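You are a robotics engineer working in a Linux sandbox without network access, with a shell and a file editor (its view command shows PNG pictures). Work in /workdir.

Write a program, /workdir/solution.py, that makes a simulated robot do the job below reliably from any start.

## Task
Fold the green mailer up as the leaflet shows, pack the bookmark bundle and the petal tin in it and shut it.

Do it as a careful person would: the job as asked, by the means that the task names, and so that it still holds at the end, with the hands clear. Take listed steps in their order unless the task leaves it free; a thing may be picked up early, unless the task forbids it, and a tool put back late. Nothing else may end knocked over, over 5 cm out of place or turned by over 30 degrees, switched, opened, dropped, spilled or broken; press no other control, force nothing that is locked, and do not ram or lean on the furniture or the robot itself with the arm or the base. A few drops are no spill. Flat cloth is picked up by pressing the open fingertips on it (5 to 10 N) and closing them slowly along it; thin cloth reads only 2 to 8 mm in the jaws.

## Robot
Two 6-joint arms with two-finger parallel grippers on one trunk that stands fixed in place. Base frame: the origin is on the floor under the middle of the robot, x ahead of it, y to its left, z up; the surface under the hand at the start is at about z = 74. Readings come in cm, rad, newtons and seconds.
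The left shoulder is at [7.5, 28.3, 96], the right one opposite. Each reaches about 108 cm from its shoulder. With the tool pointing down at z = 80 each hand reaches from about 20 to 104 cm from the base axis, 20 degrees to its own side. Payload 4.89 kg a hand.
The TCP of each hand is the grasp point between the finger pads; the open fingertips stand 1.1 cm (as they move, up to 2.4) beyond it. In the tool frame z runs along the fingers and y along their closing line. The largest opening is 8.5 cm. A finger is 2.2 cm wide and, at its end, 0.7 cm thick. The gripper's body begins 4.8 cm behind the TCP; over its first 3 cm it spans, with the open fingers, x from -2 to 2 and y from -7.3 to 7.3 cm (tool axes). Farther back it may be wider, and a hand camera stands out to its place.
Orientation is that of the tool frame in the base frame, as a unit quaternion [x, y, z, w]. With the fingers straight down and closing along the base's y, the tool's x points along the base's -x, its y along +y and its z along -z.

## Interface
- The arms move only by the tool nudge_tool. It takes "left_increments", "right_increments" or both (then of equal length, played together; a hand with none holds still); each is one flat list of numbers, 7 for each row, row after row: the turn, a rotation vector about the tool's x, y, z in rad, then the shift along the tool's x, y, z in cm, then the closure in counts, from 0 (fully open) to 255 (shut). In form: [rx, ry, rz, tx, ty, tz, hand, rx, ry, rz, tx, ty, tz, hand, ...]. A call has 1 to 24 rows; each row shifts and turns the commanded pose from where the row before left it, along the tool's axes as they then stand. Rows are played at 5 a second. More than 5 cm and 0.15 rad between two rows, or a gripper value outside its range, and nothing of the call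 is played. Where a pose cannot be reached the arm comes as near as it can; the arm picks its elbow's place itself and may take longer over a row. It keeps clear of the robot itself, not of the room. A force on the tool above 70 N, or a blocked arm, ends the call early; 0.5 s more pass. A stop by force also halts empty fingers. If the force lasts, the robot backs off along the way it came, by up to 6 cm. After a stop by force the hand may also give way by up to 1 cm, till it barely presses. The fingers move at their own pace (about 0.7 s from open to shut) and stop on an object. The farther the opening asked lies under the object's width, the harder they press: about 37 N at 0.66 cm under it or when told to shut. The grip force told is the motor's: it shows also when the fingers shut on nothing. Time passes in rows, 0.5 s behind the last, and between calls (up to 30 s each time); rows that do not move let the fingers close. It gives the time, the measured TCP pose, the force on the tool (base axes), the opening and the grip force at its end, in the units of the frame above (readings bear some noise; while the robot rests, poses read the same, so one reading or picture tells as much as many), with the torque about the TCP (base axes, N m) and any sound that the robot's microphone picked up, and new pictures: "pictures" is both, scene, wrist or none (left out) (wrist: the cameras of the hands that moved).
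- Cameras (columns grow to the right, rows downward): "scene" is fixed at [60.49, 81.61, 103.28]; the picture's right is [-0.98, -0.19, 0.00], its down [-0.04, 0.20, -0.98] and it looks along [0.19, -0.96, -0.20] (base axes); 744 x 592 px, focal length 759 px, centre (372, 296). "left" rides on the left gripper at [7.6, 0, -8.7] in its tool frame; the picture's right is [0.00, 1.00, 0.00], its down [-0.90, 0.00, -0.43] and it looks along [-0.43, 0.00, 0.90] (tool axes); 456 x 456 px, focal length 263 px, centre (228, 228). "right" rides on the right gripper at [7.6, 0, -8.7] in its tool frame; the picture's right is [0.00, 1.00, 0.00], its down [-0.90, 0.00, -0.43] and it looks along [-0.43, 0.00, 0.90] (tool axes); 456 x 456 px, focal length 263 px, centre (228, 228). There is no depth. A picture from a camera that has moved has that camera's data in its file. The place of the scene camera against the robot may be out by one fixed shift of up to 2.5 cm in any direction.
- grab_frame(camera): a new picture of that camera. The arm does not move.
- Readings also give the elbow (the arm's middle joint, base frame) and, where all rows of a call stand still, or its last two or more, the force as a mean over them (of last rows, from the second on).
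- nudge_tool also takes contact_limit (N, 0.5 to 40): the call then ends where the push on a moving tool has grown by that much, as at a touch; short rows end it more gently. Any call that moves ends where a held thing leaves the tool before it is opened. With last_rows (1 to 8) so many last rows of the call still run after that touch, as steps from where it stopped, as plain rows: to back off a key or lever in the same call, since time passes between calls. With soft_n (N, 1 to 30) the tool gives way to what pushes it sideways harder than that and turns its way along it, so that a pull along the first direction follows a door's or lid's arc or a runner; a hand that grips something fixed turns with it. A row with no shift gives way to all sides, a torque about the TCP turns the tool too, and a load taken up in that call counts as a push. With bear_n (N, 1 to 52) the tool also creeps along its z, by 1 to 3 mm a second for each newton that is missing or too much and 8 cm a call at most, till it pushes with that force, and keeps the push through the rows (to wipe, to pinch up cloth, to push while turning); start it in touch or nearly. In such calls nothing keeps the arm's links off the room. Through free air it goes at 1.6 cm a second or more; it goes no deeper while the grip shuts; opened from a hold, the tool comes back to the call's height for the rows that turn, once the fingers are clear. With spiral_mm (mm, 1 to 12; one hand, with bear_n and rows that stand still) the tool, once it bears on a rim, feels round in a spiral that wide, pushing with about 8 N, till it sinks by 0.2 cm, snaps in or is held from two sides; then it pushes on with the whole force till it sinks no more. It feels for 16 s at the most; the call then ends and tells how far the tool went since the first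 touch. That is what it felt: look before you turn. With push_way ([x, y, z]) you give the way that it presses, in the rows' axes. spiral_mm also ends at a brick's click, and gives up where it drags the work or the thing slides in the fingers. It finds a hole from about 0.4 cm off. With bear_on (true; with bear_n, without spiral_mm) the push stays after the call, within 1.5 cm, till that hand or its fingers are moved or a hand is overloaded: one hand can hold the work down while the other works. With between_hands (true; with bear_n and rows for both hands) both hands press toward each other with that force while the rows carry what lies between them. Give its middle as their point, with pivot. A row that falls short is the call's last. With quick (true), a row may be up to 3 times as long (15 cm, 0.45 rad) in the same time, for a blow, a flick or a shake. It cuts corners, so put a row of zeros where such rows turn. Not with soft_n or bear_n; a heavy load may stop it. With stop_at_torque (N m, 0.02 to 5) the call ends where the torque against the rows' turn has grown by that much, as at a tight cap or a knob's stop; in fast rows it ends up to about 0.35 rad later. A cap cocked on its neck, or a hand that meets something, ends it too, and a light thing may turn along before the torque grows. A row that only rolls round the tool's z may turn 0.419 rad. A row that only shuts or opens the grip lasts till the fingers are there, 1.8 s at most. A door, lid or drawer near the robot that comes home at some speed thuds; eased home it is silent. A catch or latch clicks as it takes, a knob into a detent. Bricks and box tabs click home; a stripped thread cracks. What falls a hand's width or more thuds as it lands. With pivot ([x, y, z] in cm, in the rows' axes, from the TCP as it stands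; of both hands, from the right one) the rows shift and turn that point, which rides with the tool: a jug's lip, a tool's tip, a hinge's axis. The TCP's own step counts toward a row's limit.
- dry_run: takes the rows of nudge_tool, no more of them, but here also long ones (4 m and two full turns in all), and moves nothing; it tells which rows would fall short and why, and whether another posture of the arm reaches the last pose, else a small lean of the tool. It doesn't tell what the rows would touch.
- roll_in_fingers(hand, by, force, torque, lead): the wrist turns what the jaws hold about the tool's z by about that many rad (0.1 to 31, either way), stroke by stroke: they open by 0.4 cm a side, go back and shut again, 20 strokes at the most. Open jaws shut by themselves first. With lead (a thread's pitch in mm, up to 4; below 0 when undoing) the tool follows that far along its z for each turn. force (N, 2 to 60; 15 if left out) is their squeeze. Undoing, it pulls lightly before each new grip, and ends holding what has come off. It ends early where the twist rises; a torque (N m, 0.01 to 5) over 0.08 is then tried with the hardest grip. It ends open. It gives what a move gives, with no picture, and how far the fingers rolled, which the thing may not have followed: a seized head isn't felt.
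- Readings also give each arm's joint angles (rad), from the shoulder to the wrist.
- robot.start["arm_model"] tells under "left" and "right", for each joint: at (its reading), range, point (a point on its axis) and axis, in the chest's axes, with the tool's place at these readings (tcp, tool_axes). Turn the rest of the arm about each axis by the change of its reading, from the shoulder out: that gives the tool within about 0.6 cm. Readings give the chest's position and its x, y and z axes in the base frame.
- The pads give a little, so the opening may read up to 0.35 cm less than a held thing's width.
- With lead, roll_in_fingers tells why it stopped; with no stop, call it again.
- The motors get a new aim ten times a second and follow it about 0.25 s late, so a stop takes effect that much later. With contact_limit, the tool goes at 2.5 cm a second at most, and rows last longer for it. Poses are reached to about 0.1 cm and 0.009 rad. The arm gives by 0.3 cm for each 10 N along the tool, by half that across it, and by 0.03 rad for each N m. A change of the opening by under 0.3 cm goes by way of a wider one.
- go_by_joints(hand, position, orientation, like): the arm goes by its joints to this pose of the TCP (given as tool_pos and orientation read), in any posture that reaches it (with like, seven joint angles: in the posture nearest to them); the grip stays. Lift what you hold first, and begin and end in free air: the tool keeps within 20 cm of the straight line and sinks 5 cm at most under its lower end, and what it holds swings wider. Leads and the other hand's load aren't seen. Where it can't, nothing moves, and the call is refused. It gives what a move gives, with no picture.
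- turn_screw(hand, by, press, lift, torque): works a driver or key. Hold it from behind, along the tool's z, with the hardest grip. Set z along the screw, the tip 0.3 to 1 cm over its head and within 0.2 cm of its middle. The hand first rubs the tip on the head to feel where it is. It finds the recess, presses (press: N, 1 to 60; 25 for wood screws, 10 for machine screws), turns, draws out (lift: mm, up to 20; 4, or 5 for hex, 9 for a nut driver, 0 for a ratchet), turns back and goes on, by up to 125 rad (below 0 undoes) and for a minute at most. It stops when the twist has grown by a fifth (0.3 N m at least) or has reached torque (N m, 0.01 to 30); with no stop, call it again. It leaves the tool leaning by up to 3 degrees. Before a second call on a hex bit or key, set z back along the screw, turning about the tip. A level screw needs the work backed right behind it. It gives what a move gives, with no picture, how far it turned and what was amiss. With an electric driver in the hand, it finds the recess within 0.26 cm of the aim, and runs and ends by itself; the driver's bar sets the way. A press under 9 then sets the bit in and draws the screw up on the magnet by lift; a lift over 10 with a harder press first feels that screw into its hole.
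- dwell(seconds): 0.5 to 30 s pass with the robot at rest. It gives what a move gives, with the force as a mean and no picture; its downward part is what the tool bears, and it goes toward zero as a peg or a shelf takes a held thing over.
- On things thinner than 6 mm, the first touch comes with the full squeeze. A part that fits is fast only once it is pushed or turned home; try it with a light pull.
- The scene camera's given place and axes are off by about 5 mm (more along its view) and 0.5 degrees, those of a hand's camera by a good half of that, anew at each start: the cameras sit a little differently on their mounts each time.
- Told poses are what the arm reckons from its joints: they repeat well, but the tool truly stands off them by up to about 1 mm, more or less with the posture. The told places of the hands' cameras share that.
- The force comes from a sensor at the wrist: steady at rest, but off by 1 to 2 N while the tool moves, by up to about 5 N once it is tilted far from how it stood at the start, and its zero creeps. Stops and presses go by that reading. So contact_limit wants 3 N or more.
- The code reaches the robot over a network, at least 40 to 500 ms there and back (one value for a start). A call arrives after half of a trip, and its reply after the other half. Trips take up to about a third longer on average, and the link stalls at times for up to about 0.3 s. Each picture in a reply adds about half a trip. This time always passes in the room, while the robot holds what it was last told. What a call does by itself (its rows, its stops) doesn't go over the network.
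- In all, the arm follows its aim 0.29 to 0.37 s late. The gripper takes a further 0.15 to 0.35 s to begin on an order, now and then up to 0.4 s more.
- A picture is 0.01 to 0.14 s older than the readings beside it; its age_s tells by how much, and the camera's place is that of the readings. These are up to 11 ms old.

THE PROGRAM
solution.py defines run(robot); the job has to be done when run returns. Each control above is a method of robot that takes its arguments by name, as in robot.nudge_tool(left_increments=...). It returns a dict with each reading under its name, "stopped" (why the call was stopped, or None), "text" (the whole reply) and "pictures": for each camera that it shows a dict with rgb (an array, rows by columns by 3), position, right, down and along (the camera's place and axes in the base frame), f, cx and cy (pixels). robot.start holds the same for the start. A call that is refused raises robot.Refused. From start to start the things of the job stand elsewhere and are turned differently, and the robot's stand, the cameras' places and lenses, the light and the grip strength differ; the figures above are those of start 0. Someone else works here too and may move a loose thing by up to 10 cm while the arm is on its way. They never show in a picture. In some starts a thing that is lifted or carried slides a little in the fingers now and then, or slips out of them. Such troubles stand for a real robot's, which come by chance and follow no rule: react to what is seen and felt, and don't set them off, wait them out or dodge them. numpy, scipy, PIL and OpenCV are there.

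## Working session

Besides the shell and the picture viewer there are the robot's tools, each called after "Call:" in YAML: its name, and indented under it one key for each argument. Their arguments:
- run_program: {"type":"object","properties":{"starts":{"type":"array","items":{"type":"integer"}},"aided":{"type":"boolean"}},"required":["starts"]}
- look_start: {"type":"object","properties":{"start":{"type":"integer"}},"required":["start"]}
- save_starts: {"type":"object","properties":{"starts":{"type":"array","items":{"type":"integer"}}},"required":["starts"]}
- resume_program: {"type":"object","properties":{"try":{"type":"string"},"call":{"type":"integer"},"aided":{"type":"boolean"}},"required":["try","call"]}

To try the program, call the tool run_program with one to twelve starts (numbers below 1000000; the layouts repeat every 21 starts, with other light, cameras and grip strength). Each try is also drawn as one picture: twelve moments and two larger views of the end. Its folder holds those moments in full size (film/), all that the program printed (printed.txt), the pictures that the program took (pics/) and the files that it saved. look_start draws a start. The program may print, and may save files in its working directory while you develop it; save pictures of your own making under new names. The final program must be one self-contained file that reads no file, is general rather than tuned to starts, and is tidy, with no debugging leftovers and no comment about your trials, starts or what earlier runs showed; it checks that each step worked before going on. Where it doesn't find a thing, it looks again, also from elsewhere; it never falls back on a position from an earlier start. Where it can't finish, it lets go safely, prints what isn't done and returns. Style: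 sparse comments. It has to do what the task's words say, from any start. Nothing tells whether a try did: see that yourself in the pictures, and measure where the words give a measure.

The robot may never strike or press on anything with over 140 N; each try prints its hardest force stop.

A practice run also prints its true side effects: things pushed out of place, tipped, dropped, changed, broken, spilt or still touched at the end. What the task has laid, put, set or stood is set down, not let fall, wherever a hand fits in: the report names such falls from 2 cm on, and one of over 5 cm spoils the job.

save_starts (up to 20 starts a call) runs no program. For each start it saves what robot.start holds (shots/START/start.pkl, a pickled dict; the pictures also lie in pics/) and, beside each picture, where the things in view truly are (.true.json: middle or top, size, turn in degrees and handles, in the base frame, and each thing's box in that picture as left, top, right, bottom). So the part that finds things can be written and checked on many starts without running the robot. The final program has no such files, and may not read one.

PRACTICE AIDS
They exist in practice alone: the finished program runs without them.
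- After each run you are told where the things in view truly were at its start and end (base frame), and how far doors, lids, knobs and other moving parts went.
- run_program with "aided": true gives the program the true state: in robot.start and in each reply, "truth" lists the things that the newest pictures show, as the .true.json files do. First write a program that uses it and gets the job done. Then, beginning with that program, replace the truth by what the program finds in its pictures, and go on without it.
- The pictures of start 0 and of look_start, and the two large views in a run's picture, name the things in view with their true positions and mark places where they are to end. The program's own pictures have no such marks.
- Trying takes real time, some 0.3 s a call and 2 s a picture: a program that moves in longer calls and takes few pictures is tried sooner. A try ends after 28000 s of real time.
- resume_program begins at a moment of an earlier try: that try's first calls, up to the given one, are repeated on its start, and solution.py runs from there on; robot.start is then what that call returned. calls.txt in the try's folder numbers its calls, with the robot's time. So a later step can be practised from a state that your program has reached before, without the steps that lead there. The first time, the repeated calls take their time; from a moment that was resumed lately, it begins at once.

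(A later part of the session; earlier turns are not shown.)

View /workdir/tmp/scenes.png

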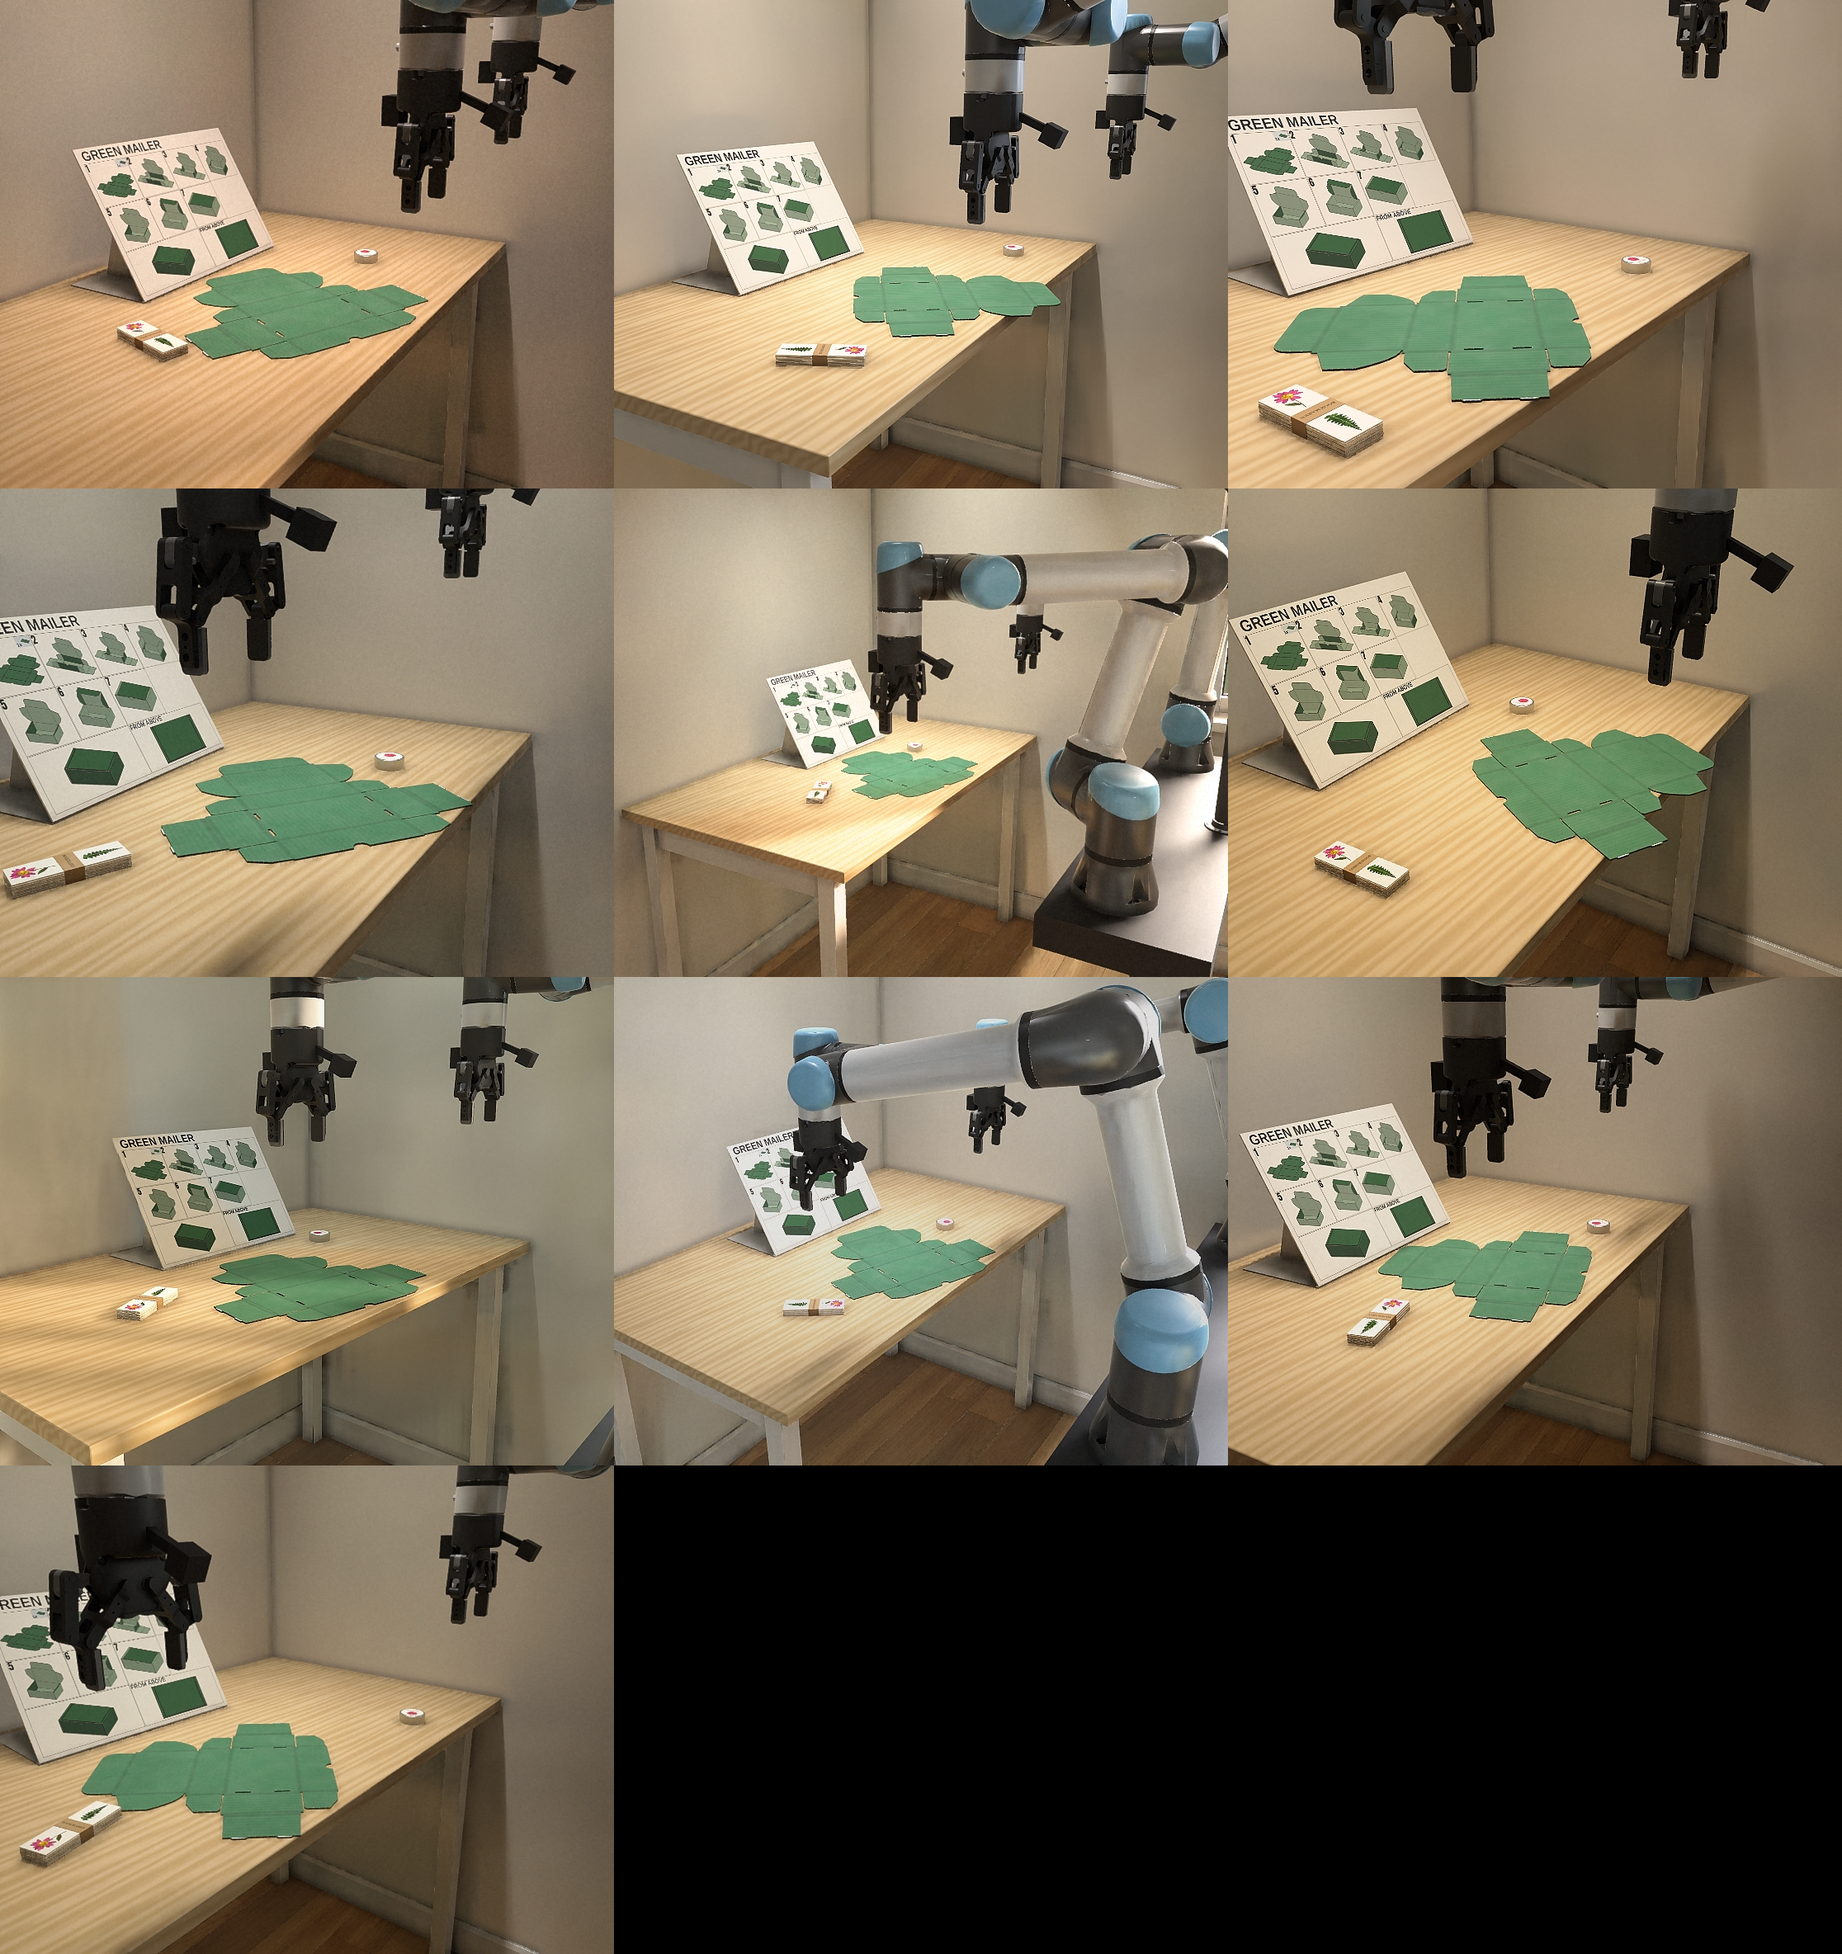

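```bash
mkdir -p /workdir/dev; cd /workdir; cat > dev/base0.py <<'EOF'
import numpy as np, cv2, json, pickle
from scipy.spatial.transform import Rotation as Rot
np.set_printoptions(precision=2, suppress=True, linewidth=200)
A = lambda *v: np.array(v, float)
def unit(v): v=np.asarray(v,float); return v/np.linalg.norm(v)
def frame(z, x):
    z=unit(z); x=unit(np.asarray(x,float)-z*np.dot(x,z)); return np.column_stack([x,np.cross(z,x),z])
class Bot:
    def __init__(s, robot):
        s.r=robot; s.last=robot.start; s.grip={'left':0,'right':0}
        s.sync()
    def sync(s):
        s.p={h:np.array(s.last[h+'_tool_pos'],float) for h in ('left','right')}
        s.R={h:Rot.from_quat(s.last[h+'_orientation']).as_matrix() for h in ('left','right')}
    def rows(s,h,p,R,g=None,step=3.0,turn=0.13):
        p0,R0=s.p[h],s.R[h]
        rv=Rot.from_matrix(R0.T@R).as_rotvec()
        n=max(1,int(np.ceil(max(np.linalg.norm(p-p0)/step,np.linalg.norm(rv)/turn))))
        out=[];Rc=R0
        for i in range(n):
            out.append(list(rv/n)+list(Rc.T@(p-p0)/n)+[s.grip[h] if g is None else g])
            Rc=Rc@Rot.from_rotvec(rv/n).as_matrix()
        return out
    def go(s,h,p,R=None,g=None,pictures=None,step=3.0,**kw):
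        R=s.R[h] if R is None else R
        p=np.asarray(p,float)
        rows=s.rows(h,p,R,g,step)
        if g is not None: s.grip[h]=g
        for i in range(0,len(rows),24):
            k=dict(kw)
            if pictures and i+24>=len(rows): k['pictures']=pictures
            s.last=s.r.nudge_tool(**{h+'_increments':[float(v) for r in rows[i:i+24] for v in r]},**k)
            if s.last['stopped']: print('stopped',s.last['stopped']); break
        s.sync()
        print(h,'goal',p,'at',s.p[h],'rot err %.3f'%np.linalg.norm(Rot.from_matrix(R.T@s.R[h]).as_rotvec()),'F',s.last[h+'_wrist_force'])
        return s.last
    def cam_to(s,h,c,look,x,**kw):
        # put the camera at c, looking along look, tool x towards x
        Rc=frame(look,x)
        Rt=Rc@Rot.from_rotvec([0,np.arctan2(.43,.9),0]).as_matrix()
        return s.go(h,np.asarray(c)-Rt@A(7.6,0,-8.7),Rt,**kw)
EOF
cat dev/base0.py > solution.py; cat >> solution.py <<'EOF'
def run(robot):
    b=Bot(robot)
    r=b.cam_to('right',A(78,-15,112),A(1,0.2,-0.8),A(-1,0,-1),pictures='both')
    print(r['text'])
    print(r.keys())
    r=b.cam_to('right',A(88,-12,106),A(1,0.1,-0.55),A(-1,0,-1),pictures='wrist')
    r=b.cam_to('right',A(88,2,106),A(1,0.0,-0.55),A(-1,0,-1),pictures='wrist')
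    r=b.cam_to('right',A(70,-15,110),A(0,0,-1),A(-1,0,0))
    r=b.cam_to('right',A(84,0,115),A(0,0,-1),A(-1,0,0),pictures='wrist')
    r=b.cam_to('right',A(80,0,100),A(0,0,-1),A(-1,0,0),pictures='wrist')
    print(robot.dry_run(right_increments=[0,0,0,-40,0,0,0]))
EOF
```

```text
(no output)
```

Call:
run_program:
  starts: [0]
  aided: true

```text
start 0: the program ran to its end; ended at 13 s after 7 calls; force stops 0; side effects: none; picture: runs/003_start0/film.png
truly, at the start (base frame, cm): green mailer middle [78.6, 5.4, 74.1], turned -137.0 degrees; bookmark bundle middle [74.5, 26.1, 74.8], turned -166.0 degrees; green mailer inside top [78.8, 5.1, 74.3], turned -137.0 degrees; petal tin middle [86.8, -25.2, 74.9], turned -115.0 degrees; green mailer front wall middle [72.8, 11.7, 74.1], turned to 0.0 degrees (shut 90.0, open 0.0); green mailer right inner wall middle [64.8, -7.2, 74.1], turned to 0.0 degrees (shut 90.0, open 0.0); green mailer left front ear middle [81.3, 19.4, 74.1], turned to -0.0 degrees (shut 90.0, open 0.0); green mailer right wall top middle [67.2, -5.0, 74.1], turned to 0.0 degrees (shut 90.0, open 0.0); green mailer right back ear middle [75.8, -8.5, 74.1], turned to 0.0 degrees (shut 90.0, open 0.0); green mailer right front ear middle [64.4, 3.9, 74.1], turned to -0.0 degrees (shut 90.0, open 0.0); green mailer right outer wall middle [69.5, -2.9, 74.1], turned to -0.0 degrees (shut 90.0, open 0.0); green mailer right lid wing middle [82.5, -14.1, 74.1], turned to 0.0 degrees (shut 90.0, open 0.0); green mailer left outer wall middle [87.6, 13.7, 74.1], turned to -0.0 degrees (shut 90.0, open 0.0)
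truly, at the end (base frame, cm): green mailer middle [78.6, 5.4, 74.1], turned -137.0 degrees; bookmark bundle middle [74.5, 26.1, 74.8], turned -166.0 degrees; green mailer inside top [78.8, 5.1, 74.3], turned -137.0 degrees; petal tin middle [86.8, -25.2, 74.9], turned -115.0 degrees; green mailer right back ear middle [75.8, -8.5, 74.1], turned to 0.0 degrees (shut 90.0, open 0.0); green mailer right lid wing middle [82.5, -14.1, 74.1], turned to 0.0 degrees (shut 90.0, open 0.0); green mailer right outer wall middle [69.5, -2.9, 74.1], turned to -0.0 degrees (shut 90.0, open 0.0); green mailer right wall top middle [67.2, -5.0, 74.1], turned to 0.0 degrees (shut 90.0, open 0.0); green mailer right inner wall middle [64.8, -7.2, 74.1], turned to 0.0 degrees (shut 90.0, open 0.0); green mailer back wall middle [84.4, -0.9, 74.1], turned to -0.0 degrees (shut 90.0, open 0.0); green mailer lid middle [90.0, -7.1, 74.1], turned to -0.0 degrees (shut 90.0, open 0.0); green mailer right front ear middle [64.4, 3.9, 74.1], turned to -0.0 degrees (shut 90.0, open 0.0); green mailer tuck flap middle [95.5, -13.0, 74.1], turned to -0.0 degrees (shut 90.0, open 0.0); green mailer front wall middle [72.8, 11.7, 74.1], turned to 0.0 degrees (shut 90.0, open 0.0); green mailer left lid wing middle [97.7, -0.2, 74.1], turned to 0.0 degrees (shut 90.0, open 0.0); green mailer left back ear middle [92.7, 7.0, 74.1], turned to 0.0 degrees (shut 90.0, open 0.0)
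truly, parts that move: green mailer front wall turns from 90 (shut) to 0 (open) degrees: 0 at the start, 0 to 0 on the way, 0 at the end; green mailer right inner wall turns from 90 (shut) to 0 (open) degrees: 0 at the start, 0 to 0 on the way, 0 at the end; green mailer left front ear turns from 90 (shut) to 0 (open) degrees: -0 at the start, -0 to -0 on the way, -0 at the end; green mailer right wall top turns from 90 (shut) to 0 (open) degrees: 0 at the start, 0 to 0 on the way, 0 at the end; green mailer right back ear turns from 90 (shut) to 0 (open) degrees: 0 at the start, 0 to 0 on the way, 0 at the end; green mailer right front ear turns from 90 (shut) to 0 (open) degrees: -0 at the start, -0 to -0 on the way, -0 at the end; green mailer right outer wall turns from 90 (shut) to 0 (open) degrees: -0 at the start, -0 to -0 on the way, -0 at the end; green mailer right lid wing turns from 90 (shut) to 0 (open) degrees: 0 at the start, 0 to 0 on the way, 0 at the end
 1.9], 'yaw': -115.0, 'tilt': 0, 'foot_top_z': [74.0, 75.9]}, {'name': 'green mailer right back ear', 'centre': [75.8, -8.5, 74.1], 'handles': [[74.1, -9.6, 74.1]], 'moves': 'turns', 'axis': [-0.68, 0.74, 0.0], 'pivot': [77.8, -7.0, 74.1], 'now': 0.0, 'shut_open': [90.0, 0.0]}, {'name': 'green mailer right lid wing', 'centre': [82.5, -14.1, 74.1], 'handles': [[81.8, -16.3, 74.1]], 'moves': 'turns', 'axis': [-0.68, 0.74, 0.0], 'pivot': [83.9, -12.5, 74.1], 'now': 0.0, 'shut_open': [90.0, 0.0]}, {'name': 'green mailer right outer wall', 'centre': [69.5, -2.9, 74.1], 'moves': 'turns', 'axis': [-0.68, 0.74, 0.0], 'pivot': [71.7, -0.9, 74.1], 'now': -0.0, 'shut_open': [90.0, 0.0]}, {'name': 'green mailer right wall top', 'centre': [67.2, -5.0, 74.1], 'moves': 'turns', 'axis': [-0.68, 0.74, 0.0], 'pivot': [67.4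, -4.8, 74.1], 'now': 0.0, 'shut_open': [90.0, 0.0]}, {'name': 'green mailer right inner wall', 'centre': [64.8, -7.2, 74.1], 'handles': [[63.3, -8.6, 74.1]], 'moves': 'turns', 'axis': [-0.68, 0.74, 0.0], 'pivot': [66.9, -5.3, 74.1], 'now': 0.0, 'shut_open': [90.0, 0.0]}, {'name': 'green mailer back wall', 'centre': [84.4, -0.9, 74.1], 'moves': 'turns', 'axis': [-0.74, -0.68, 0.0], 'pivot': [82.4, 1.3, 74.1], 'now': -0.0, 'shut_open': [90.0, 0.0]}, {'name': 'green mailer lid', 'centre': [90.0, -7.1, 74.1], 'moves': 'turns', 'axis': [-0.74, -0.68, 0.0], 'pivot': [86.3, -3.0, 74.1], 'now': -0.0, 'shut_open': [90.0, 0.0]}, {'name': 'green mailer right front ear', 'centre': [64.4, 3.9, 74.1], 'handles': [[63.2, 2.3, 74.1]], 'moves': 'turns', 'axis': [-0.68, 0.74, 0.0], 'pivot': [66.1, 5.7, 74.1], 'now': -0.0, 'shut_open': [90.0, 0.0]}, {'name': 'green mailer tuck flap', 'centre': [95.5, -13.0, 74.1], 'handles': [[96.6, -14.3, 74.1]], 'moves': 'turns', 'axis': [-0.74, -0.68, 0.0], 'pivot': [93.7, -11.1, 74.1], 'now': -0.0, 'shut_open': [90.0, 0.0]}, {'name': 'green mailer front wall', 'centre': [72.8, 11.7, 74.1], 'moves': 'turns', 'axis': [0.74, 0.68, 0.0], 'pivot': [74.8, 9.6, 74.1], 'now': 0.0, 'shut_open': [90.0, 0.0]}, {'name': 'green mailer left lid wing', 'centre': [97.7, -0.2, 74.1], 'handles': [[99.9, 0.3, 74.1]], 'moves': 'turns', 'axis': [0.68, -0.74, 0.0], 'pivot': [96.0, -1.4, 74.1], 'now': 0.0, 'shut_open': [90.0, 0.0]}, {'name': 'green mailer left back ear', 'centre': [92.7, 7.0, 74.1], 'handles': [[93.9, 8.6, 74.1]], 'moves': 'turns', 'axis': [0.68, -0.74, 0.0], 'pivot': [91.0, 5.1, 74.1], 'now': 0.0, 'shut_open': [90.0, 0.0]}], 'pictures': {}}
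```

```bash
cd /workdir/runs/003_start0; ls -R . | head -60; cut -c1-400 printed.txt; cat calls.txt | cut -c1-300
```

```text
.:
calls.txt
film
film.png
pics
printed.txt
solution.py

./film:
00_0s.png
01_0s.png
02_3s.png
03_3s.png
04_3s.png
05_3s.png
06_10s.png
07_10s.png
08_10s.png
09_10s.png
10_13s.png
11_13s.png

./pics:
000_left.json
000_left.png
000_right.json
000_right.png
000_scene.json
000_scene.png
001_right.json
001_right.png
001_scene.json
001_scene.png
002_right.json
002_right.png
003_right.json
003_right.png
006_right.json
006_right.png
007_right.json
007_right.png
right goal [ 88.53 -13.34 107.55] at [ 88.5  -13.35 107.59] rot err 0.004 F [-1.1, -0.4, 0.0]
time_s: 3.2
left_tool_pos: [58.45, 34.35, 100.64]
left_orientation: [0.0, 1.0, 0.0, 0.001]
left_wrist_force: [-0.1, -0.2, 0.0]
left_moment: [0.03, -0.02, 0.0]
left_finger_gap: 8.51
left_grasp_force: 0.2
left_joint angles: [-0.11, 0.105, 0.0, 1.817, 1.922, 1.571, -0.112]
left_elbow: [10.51, 41.8, 138.28]
right_tool_pos: [88.5, -13.35, 107.59]
right_orientation: [-0.041, 0.972, 0.066, 0.22]
right_wrist_force: [-1.1, -0.4, 0.0]
right_moment: [-0.02, -0.13, 0.04]
right_finger_gap: 8.51
right_grasp_force: 0.1
right_joint angles: [0.159, 0.698, 0.0, 0.967, 2.122, 1.494, 0.093]
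right_elbow: [32.89, -37.0, 128.51]
right joints allow a turn about the tool's z of: [2.967, -3.142]
chest position: [0.03, -0.01, 95.99]
chest axes: [[1.0, 0.0001, 0.0], [-0.0001, 1.0, 0.0], [0.0, 0.0, 1.0]]
dict_keys(['stopped', 'text', 'time_s', 'left_tool_pos', 'left_orientation', 'left_wrist_force', 'left_moment', 'left_finger_gap', 'left_grasp_force', 'left_joint angles', 'left_elbow', 'right_tool_pos', 'right_orientation', 'right_wrist_force', 'right_moment', 'right_finger_gap', 'right_grasp_force', 'right_joint angles', 'right_elbow', "right joints allow a turn about the tool's z of", 'chest po
right goal [ 99.21 -11.11 103.38] at [ 99.22 -11.13 103.39] rot err 0.002 F [-0.5, -0.3, -0.3]
right goal [ 99.25   2.   103.36] at [ 99.13  -2.09 103.3 ] rot err 0.029 F [-0.3, -0.8, -0.4]
right goal [ 73.11 -15.    98.87] at [ 73.09 -14.99  98.86] rot err 0.006 F [0.0, 1.0, 0.0]
right goal [ 87.11   0.   103.87] at [ 76.22 -11.59  99.98] rot err 0.005 F [0.1, 0.6, -0.3]
right goal [83.11  0.   88.87] at [ 76.38 -11.01  99.32] rot err 0.010 F [-0.5, 0.4, -0.3]
{'stopped': None, 'text': 'right hand would fall short: row 1 (row 1: joint 3 at its end (1 is at the shoulder); short by 39.7 cm and 0.0 rad; no clear posture reaches the last pose from here)', 'right hand would fall short': 'row 1 (row 1: joint 3 at its end (1 is at the shoulder); short by 39.7 cm and 0.0 rad; no clear posture reaches the last pose from here)', 'truth': [{'name': 'green mailer',
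1 3.2 s nudge_tool
2 4.9 s nudge_tool
3 6.8 s nudge_tool
4 9.8 s nudge_tool
5 11.3 s nudge_tool
6 12.4 s nudge_tool
7 12.5 s dry_run
```

```bash
cd /workdir/runs/003_start0/pics; python3 -c "
from PIL import Image
W=Image.new('RGB',(1824,1824))
for k,n in enumerate(['001','002','003','006']):
    W.paste(Image.open(n+'_right.png').rotate(180).resize((912,912),Image.LANCZOS),(912*(k%2),912*(k//2)))
W.save('/workdir/tmp/a.png')"
```

```text
(no output)
```

View /workdir/tmp/a.png

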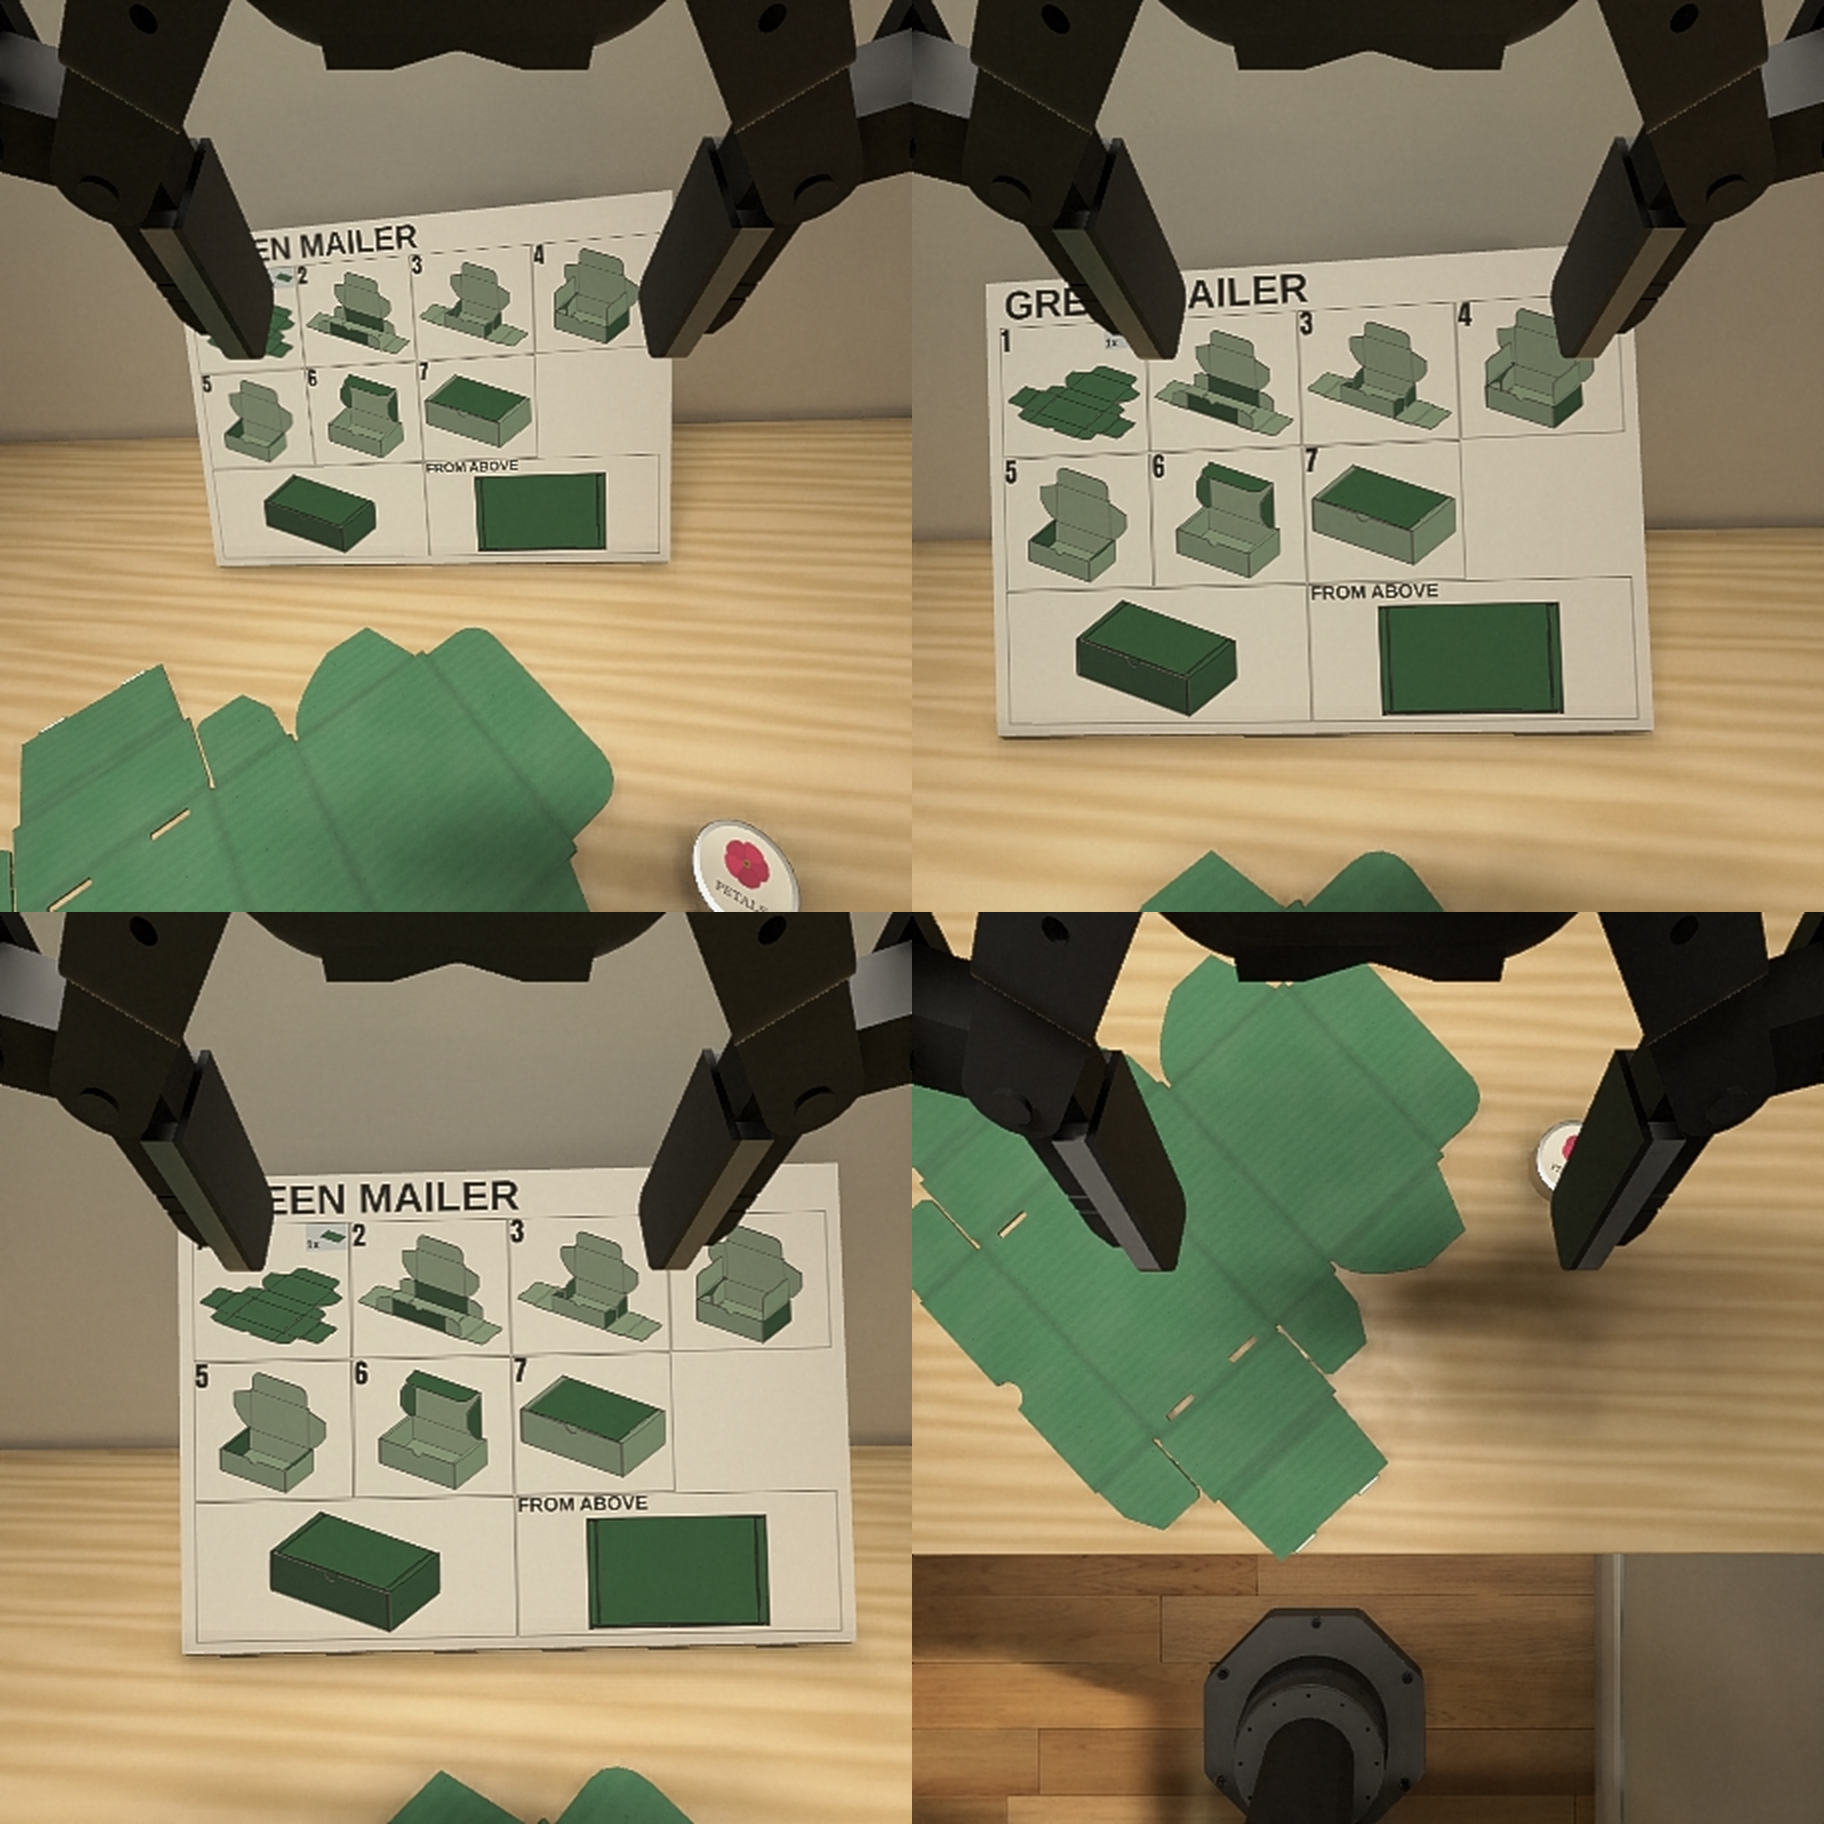

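```bash
cd /workdir; python3 -c "import mujoco" 2>&1; python3 -c "import matplotlib" 2>&1; python3 -c "import numba" 2>&1; which gcc g++ cc; cat >> dev/base0.py <<'EOF'
def truth(r):
    return {t['name'].replace('green mailer ','').replace('green ',''):t for t in r.get('truth',[])}
def angles(r):
    T=truth(r); m=T.get('mailer')
    s=''
    if m: s='M %s yaw %s tilt %s | '%(m['centre'],m['yaw'],m['tilt'])
    ab=lambda n:''.join(w[0] for w in n.split()).upper() if ' ' in n else n
    return s+' '.join('%s=%.0f'%(ab(n),t['now']) for n,t in sorted(T.items()) if 'now' in t)
def mframe(r):
    m=truth(r)['mailer']; a=np.radians(m['yaw'])
    return A(m['centre'][0],m['centre'][1],74.0), Rot.from_rotvec([0,0,a]).as_matrix()
def tilt(dirx,deg,xaxis):
    # tool pointing down, hand leaning towards dirx
    d=unit(dirx); t=np.radians(deg)
    return frame(-d*np.sin(t)+A(0,0,-1)*np.cos(t),xaxis)
EOF
cat dev/base0.py > solution.py; cat >> solution.py <<'EOF'
def run(robot):
    b=Bot(robot)
    o,M=mframe(robot.start)
    D=frame(A(0,0,-1),A(-1,0,0))
    # gripper shape
    b.go('left',A(66,14,92),D,g=255)
    b.cam_to('right',A(66,-8,96),A(0,1,0),A(0,0,1),pictures='wrist')
    print(b.last['text'][-300:])
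    b.go('left',A(66,14,92),frame(A(0,0,-1),A(0,1,0)),g=255)
    robot.grab_frame(camera='right')
    b.go('left',A(66,14,92),frame(A(0,0,-1),A(0,1,0)),g=0)
    b.go('left',A(66,14,92),frame(A(0,0,-1),A(0,1,0)),g=0)
    robot.grab_frame(camera='right')
    b.go('left',A(55,40,100),D,g=0)
    b.go('right',A(62,-20,100),D)
    for q in [(0,-7),(13,-7),(13,6),(9,18),(0,22),(-9,18),(-13,6),(-13,-7)]:
        h='right' if q[0]>=0 else 'left'
        if q==(-9,18): b.go('right',A(55,-40,100),D)
        p=o+M@A(q[0],q[1],0)
        b.go(h,A(p[0]-2,p[1],86),D,pictures='wrist')
EOF
```

```text
Traceback (most recent call last):
  File "<string>", line 1, in <module>
    import matplotlib
ModuleNotFoundError: No module named 'matplotlib'
Traceback (most recent call last):
  File "<string>", line 1, in <module>
    import numba
ModuleNotFoundError: No module named 'numba'which: no gcc in (/usr/local/sbin:/usr/local/bin:/usr/sbin:/usr/bin:/sbin:/bin)
which: no g++ in (/usr/local/sbin:/usr/local/bin:/usr/sbin:/usr/bin:/sbin:/bin)
which: no cc in (/usr/local/sbin:/usr/local/bin:/usr/sbin:/usr/bin:/sbin:/bin)
```

Call:
run_program:
  starts: [4]
  aided: true

```text
start 4: the program ran to its end; ended at 41 s after 18 calls; force stops 0; side effects: none; picture: runs/004_start4/film.png
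truly, at the start (base frame, cm): green mailer middle [71.0, -3.9, 74.1], turned -75.0 degrees; bookmark bundle middle [91.1, 27.3, 74.8], turned -129.0 degrees; green mailer inside top [71.4, -3.8, 74.3], turned -75.0 degrees; petal tin middle [95.1, -18.8, 74.9], turned -4.0 degrees; green mailer right front ear middle [65.9, -17.2, 74.1], turned to -0.0 degrees (shut 90.0, open 0.0); green mailer front wall middle [62.7, -6.2, 74.1], turned to 0.0 degrees (shut 90.0, open 0.0); green mailer right outer wall middle [74.2, -15.8, 74.1], turned to -0.0 degrees (shut 90.0, open 0.0); green mailer right wall top middle [75.0, -18.9, 74.1], turned to 0.0 degrees (shut 90.0, open 0.0); green mailer right inner wall middle [75.9, -21.9, 74.1], turned to 0.0 degrees (shut 90.0, open 0.0); green mailer right back ear middle [82.1, -12.8, 74.1], turned to 0.0 degrees (shut 90.0, open 0.0); green mailer left front ear middle [59.8, 4.9, 74.1], turned to -0.0 degrees (shut 90.0, open 0.0); green mailer back wall middle [79.2, -1.7, 74.1], turned to -0.0 degrees (shut 90.0, open 0.0); green mailer left inner wall middle [66.1, 14.1, 74.1], turned to 0.0 degrees (shut 90.0, open 0.0); green mailer left outer wall middle [67.7, 7.9, 74.1], turned to -0.0 degrees (shut 90.0, open 0.0); green mailer left wall top middle [66.9, 11.0, 74.1], turned to 0.0 degrees (shut 90.0, open 0.0); green mailer left back ear middle [76.1, 9.3, 74.1], turned to 0.0 degrees (shut 90.0, open 0.0)
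truly, at the end (base frame, cm): green mailer middle [71.0, -3.9, 74.1], turned -75.0 degrees; bookmark bundle middle [91.1, 27.3, 74.8], turned -129.0 degrees; green mailer inside top [71.4, -3.8, 74.3], turned -75.0 degrees; petal tin middle [95.1, -18.8, 74.9], turned -4.0 degrees; green mailer left front ear middle [59.8, 4.9, 74.1], turned to -0.0 degrees (shut 90.0, open 0.0); green mailer left outer wall middle [67.7, 7.9, 74.1], turned to -0.0 degrees (shut 90.0, open 0.0); green mailer left wall top middle [66.9, 11.0, 74.1], turned to 0.0 degrees (shut 90.0, open 0.0); green mailer left inner wall middle [66.1, 14.1, 74.1], turned to 0.0 degrees (shut 90.0, open 0.0); green mailer front wall middle [62.7, -6.2, 74.1], turned to 0.0 degrees (shut 90.0, open 0.0); green mailer left back ear middle [76.1, 9.3, 74.1], turned to 0.0 degrees (shut 90.0, open 0.0); green mailer back wall middle [79.2, -1.7, 74.1], turned to -0.0 degrees (shut 90.0, open 0.0); green mailer right front ear middle [65.9, -17.2, 74.1], turned to -0.0 degrees (shut 90.0, open 0.0); green mailer left lid wing middle [84.7, 10.5, 74.1], turned to 0.0 degrees (shut 90.0, open 0.0); green mailer right outer wall middle [74.2, -15.8, 74.1], turned to -0.0 degrees (shut 90.0, open 0.0); green mailer lid middle [87.3, 0.5, 74.1], turned to -0.0 degrees (shut 90.0, open 0.0); green mailer right wall top middle [75.0, -18.9, 74.1], turned to 0.0 degrees (shut 90.0, open 0.0)
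truly, parts that move: green mailer right front ear turns from 90 (shut) to 0 (open) degrees: -0 at the start, -0 to -0 on the way, -0 at the end; green mailer front wall turns from 90 (shut) to 0 (open) degrees: 0 at the start, 0 to 0 on the way, 0 at the end; green mailer right outer wall turns from 90 (shut) to 0 (open) degrees: -0 at the start, -0 to -0 on the way, -0 at the end; green mailer right wall top turns from 90 (shut) to 0 (open) degrees: 0 at the start, 0 to 0 on the way, 0 at the end; green mailer right inner wall turns from 90 (shut) to 0 (open) degrees: 0 at the start, 0 to 0 on the way, 0 at the end; green mailer right back ear turns from 90 (shut) to 0 (open) degrees: 0 at the start, 0 to 0 on the way, 0 at the end; green mailer left front ear turns from 90 (shut) to 0 (open) degrees: -0 at the start, -0 to -0 on the way, -0 at the end; green mailer back wall turns from 90 (shut) to 0 (open) degrees: -0 at the start, -0 to -0 on the way, -0 at the end
left goal [66. 14. 92.] at [65.95 13.98 92.02] rot err 0.003 F [0.8, 0.3, 0.4]
right goal [66.    3.13 92.89] at [65.8   2.47 92.98] rot err 0.059 F [0.3, -3.0, -4.2]
each, approached as far as the arm can: row 19 (row 19: joint 4 at its end (1 is at the shoulder); short by 0.6 cm and 0.052 rad)
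right joints allow a turn about the tool's z of: [4.887, -1.047]
chest position: [0.01, 0.01, 96.0]
chest axes: [[1.0, 0.0001, 0.0], [-0.0001, 1.0, 0.0], [0.0, 0.0, 1.0]]
left goal [66. 14. 92.] at [65.95 14.01 92.03] rot err 0.002 F [0.1, -0.3, 0.0]
left goal [66. 14. 92.] at [66.05 14.   91.99] rot err 0.005 F [0.4, -0.1, 0.4]
left goal [66. 14. 92.] at [66.05 14.   91.99] rot err 0.005 F [0.2, -0.2, 0.3]
left goal [ 55.  40. 100.] at [ 55.03  39.99 100.15] rot err 0.009 F [0.4, -0.1, -0.1]
right goal [ 62. -20. 100.] at [ 62.05 -19.93 100.12] rot err 0.004 F [-0.4, 0.1, -0.2]
right goal [62.24 -5.71 86.  ] at [62.21 -5.71 85.88] rot err 0.004 F [0.2, -0.5, -0.1]
right goal [ 65.6  -18.27  86.  ] at [ 65.63 -18.31  86.05] rot err 0.002 F [-0.7, 0.7, -0.4]
right goal [ 78.16 -14.9   86.  ] at [ 78.24 -14.93  85.9 ] rot err 0.003 F [-0.4, -0.8, -0.5]
right goal [88.72 -7.93 86.  ] at [88.7  -7.91 86.15] rot err 0.002 F [-0.6, -1.3, -1.7]
right goal [90.25  1.79 86.  ] at [89.24 -3.85 86.05] rot err 0.007 F [0.1, -0.5, -0.3]
right goal [ 55. -40. 100.] at [ 54.98 -40.    99.96] rot err 0.008 F [0.6, -0.1, -0.6]
left goal [84.06  9.45 86.  ] at [84.07  9.5  85.91] rot err 0.007 F [0.2, -0.1, -0.1]
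left goal [71.43 10.21 86.  ] at [71.4  10.23 85.98] rot err 0.003 F [0.6, 0.0, 0.1]
left goal [58.87  6.85 86.  ] at [58.93  6.79 85.98] rot err 0.003 F [0.2, -0.1, 0.2]
```

```bash
cd /workdir; python3 -c "import mujoco; print(mujoco.__version__)"; python3 -c "import cv2,scipy,numpy; print(cv2.__version__,scipy.__version__,numpy.__version__)"; cd runs/004_start4/pics; ls *.png | tr '\n' ' '; python3 -c "
from PIL import Image
import glob
f=sorted(glob.glob('*_right.png'))[1:4]
W=Image.new('RGB',(1800,900))
for k,n in enumerate(f):
    W.paste(Image.open(n).point(lambda v:255*(v/255)**0.5).crop((128,80,328,380)).resize((600,900),Image.LANCZOS),(600*k,0))
W.save('/workdir/tmp/a.png')"
```

```text
3.10.0
4.12.0 1.16.1 2.3.5
000_left.png 000_right.png 000_scene.png 002_right.png 005_right.png 009_right.png 013_right.png 014_right.png 015_right.png 017_right.png 018_right.png 021_left.png 022_left.png 024_left.png 
```

View /workdir/tmp/a.png

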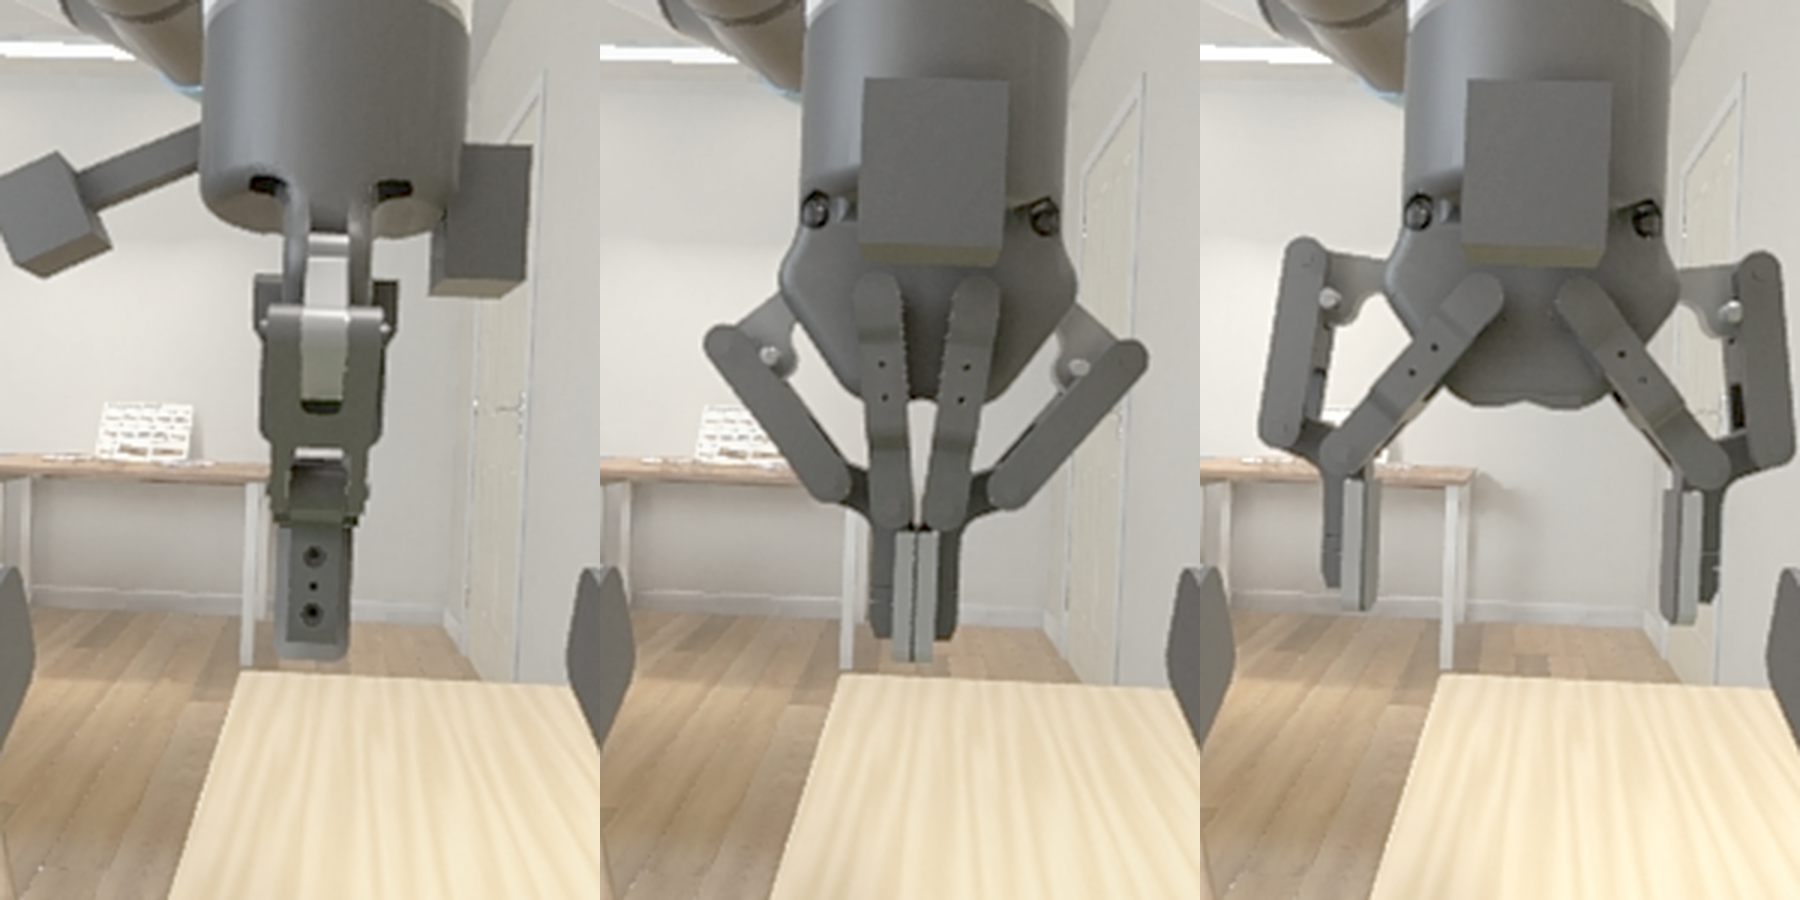

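```bash
cd /workdir; cat > dev/vis.py <<'EOF'
import numpy as np, cv2, json, glob
def load(path):
    c=json.load(open(path.replace('.png','.json')))
    c={k:(np.array(v) if isinstance(v,list) else v) for k,v in c.items()}
    c['rgb']=cv2.imread(path)[:,:,::-1].copy(); return c
def proj(c,P):
    d=P-c['position']; z=d@c['along']
    return np.stack([c['cx']+c['f']*(d@c['right'])/z,c['cy']+c['f']*(d@c['down'])/z],-1),z
EOF
cat > tmp/mos.py <<'EOF'
import sys; sys.path.insert(0,'dev')
from vis import *
a=np.radians(-75); M=np.array([[np.cos(a),-np.sin(a),0],[np.sin(a),np.cos(a),0],[0,0,1]]); o=np.array([71,-3.9,74.3])
S=36
xs=np.arange(-24,24,1/S); ys=np.arange(30,-14,-1/S)
X,Y=np.meshgrid(xs,ys); P=o+np.stack([X,Y,0*X],-1)@M.T
acc=np.zeros(X.shape+(3,)); best=np.zeros(X.shape)
for n in ['013_right','014_right','015_right','017_right','018_right','021_left','022_left','024_left']:
    c=load(f'runs/004_start4/pics/{n}.png'); uv,z=proj(c,P); uv=(uv-0.5).astype(np.float32)
    im=cv2.remap(c['rgb'],uv[...,0],uv[...,1],cv2.INTER_CUBIC)
    ok=(cv2.erode((c['rgb'].max(2)>60).astype(np.uint8),np.ones((3,3))))
    ok[:250]=1; ok[260:,:140]=0; ok[260:,316:]=0; ok[400:]=0
    w=cv2.remap(ok,uv[...,0],uv[...,1],cv2.INTER_NEAREST)*1/np.linalg.norm(P-c['position'],axis=-1)
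    m=w>best; acc[m]=im[m]; best[m]=w[m]
im=acc.astype(np.uint8).copy()
for x in range(-24,25,2):
    for y in range(-14,31,2):
        cv2.circle(im,(int((x+24)*S),int((30-y)*S)),2,(255,0,0) if x%10 or y%10 else (0,0,255),-1)
for x in range(-22,24,2): cv2.putText(im,str(x),(int((x+24)*S)-10,20),0,0.6,(255,0,0),2)
for y in range(-12,30,2): cv2.putText(im,str(y),(2,int((30-y)*S)+5),0,0.6,(255,0,0),2)
cv2.imwrite('tmp/a.png',im[:,:,::-1])
EOF
python3 tmp/mos.py
```

```text
(no output)
```

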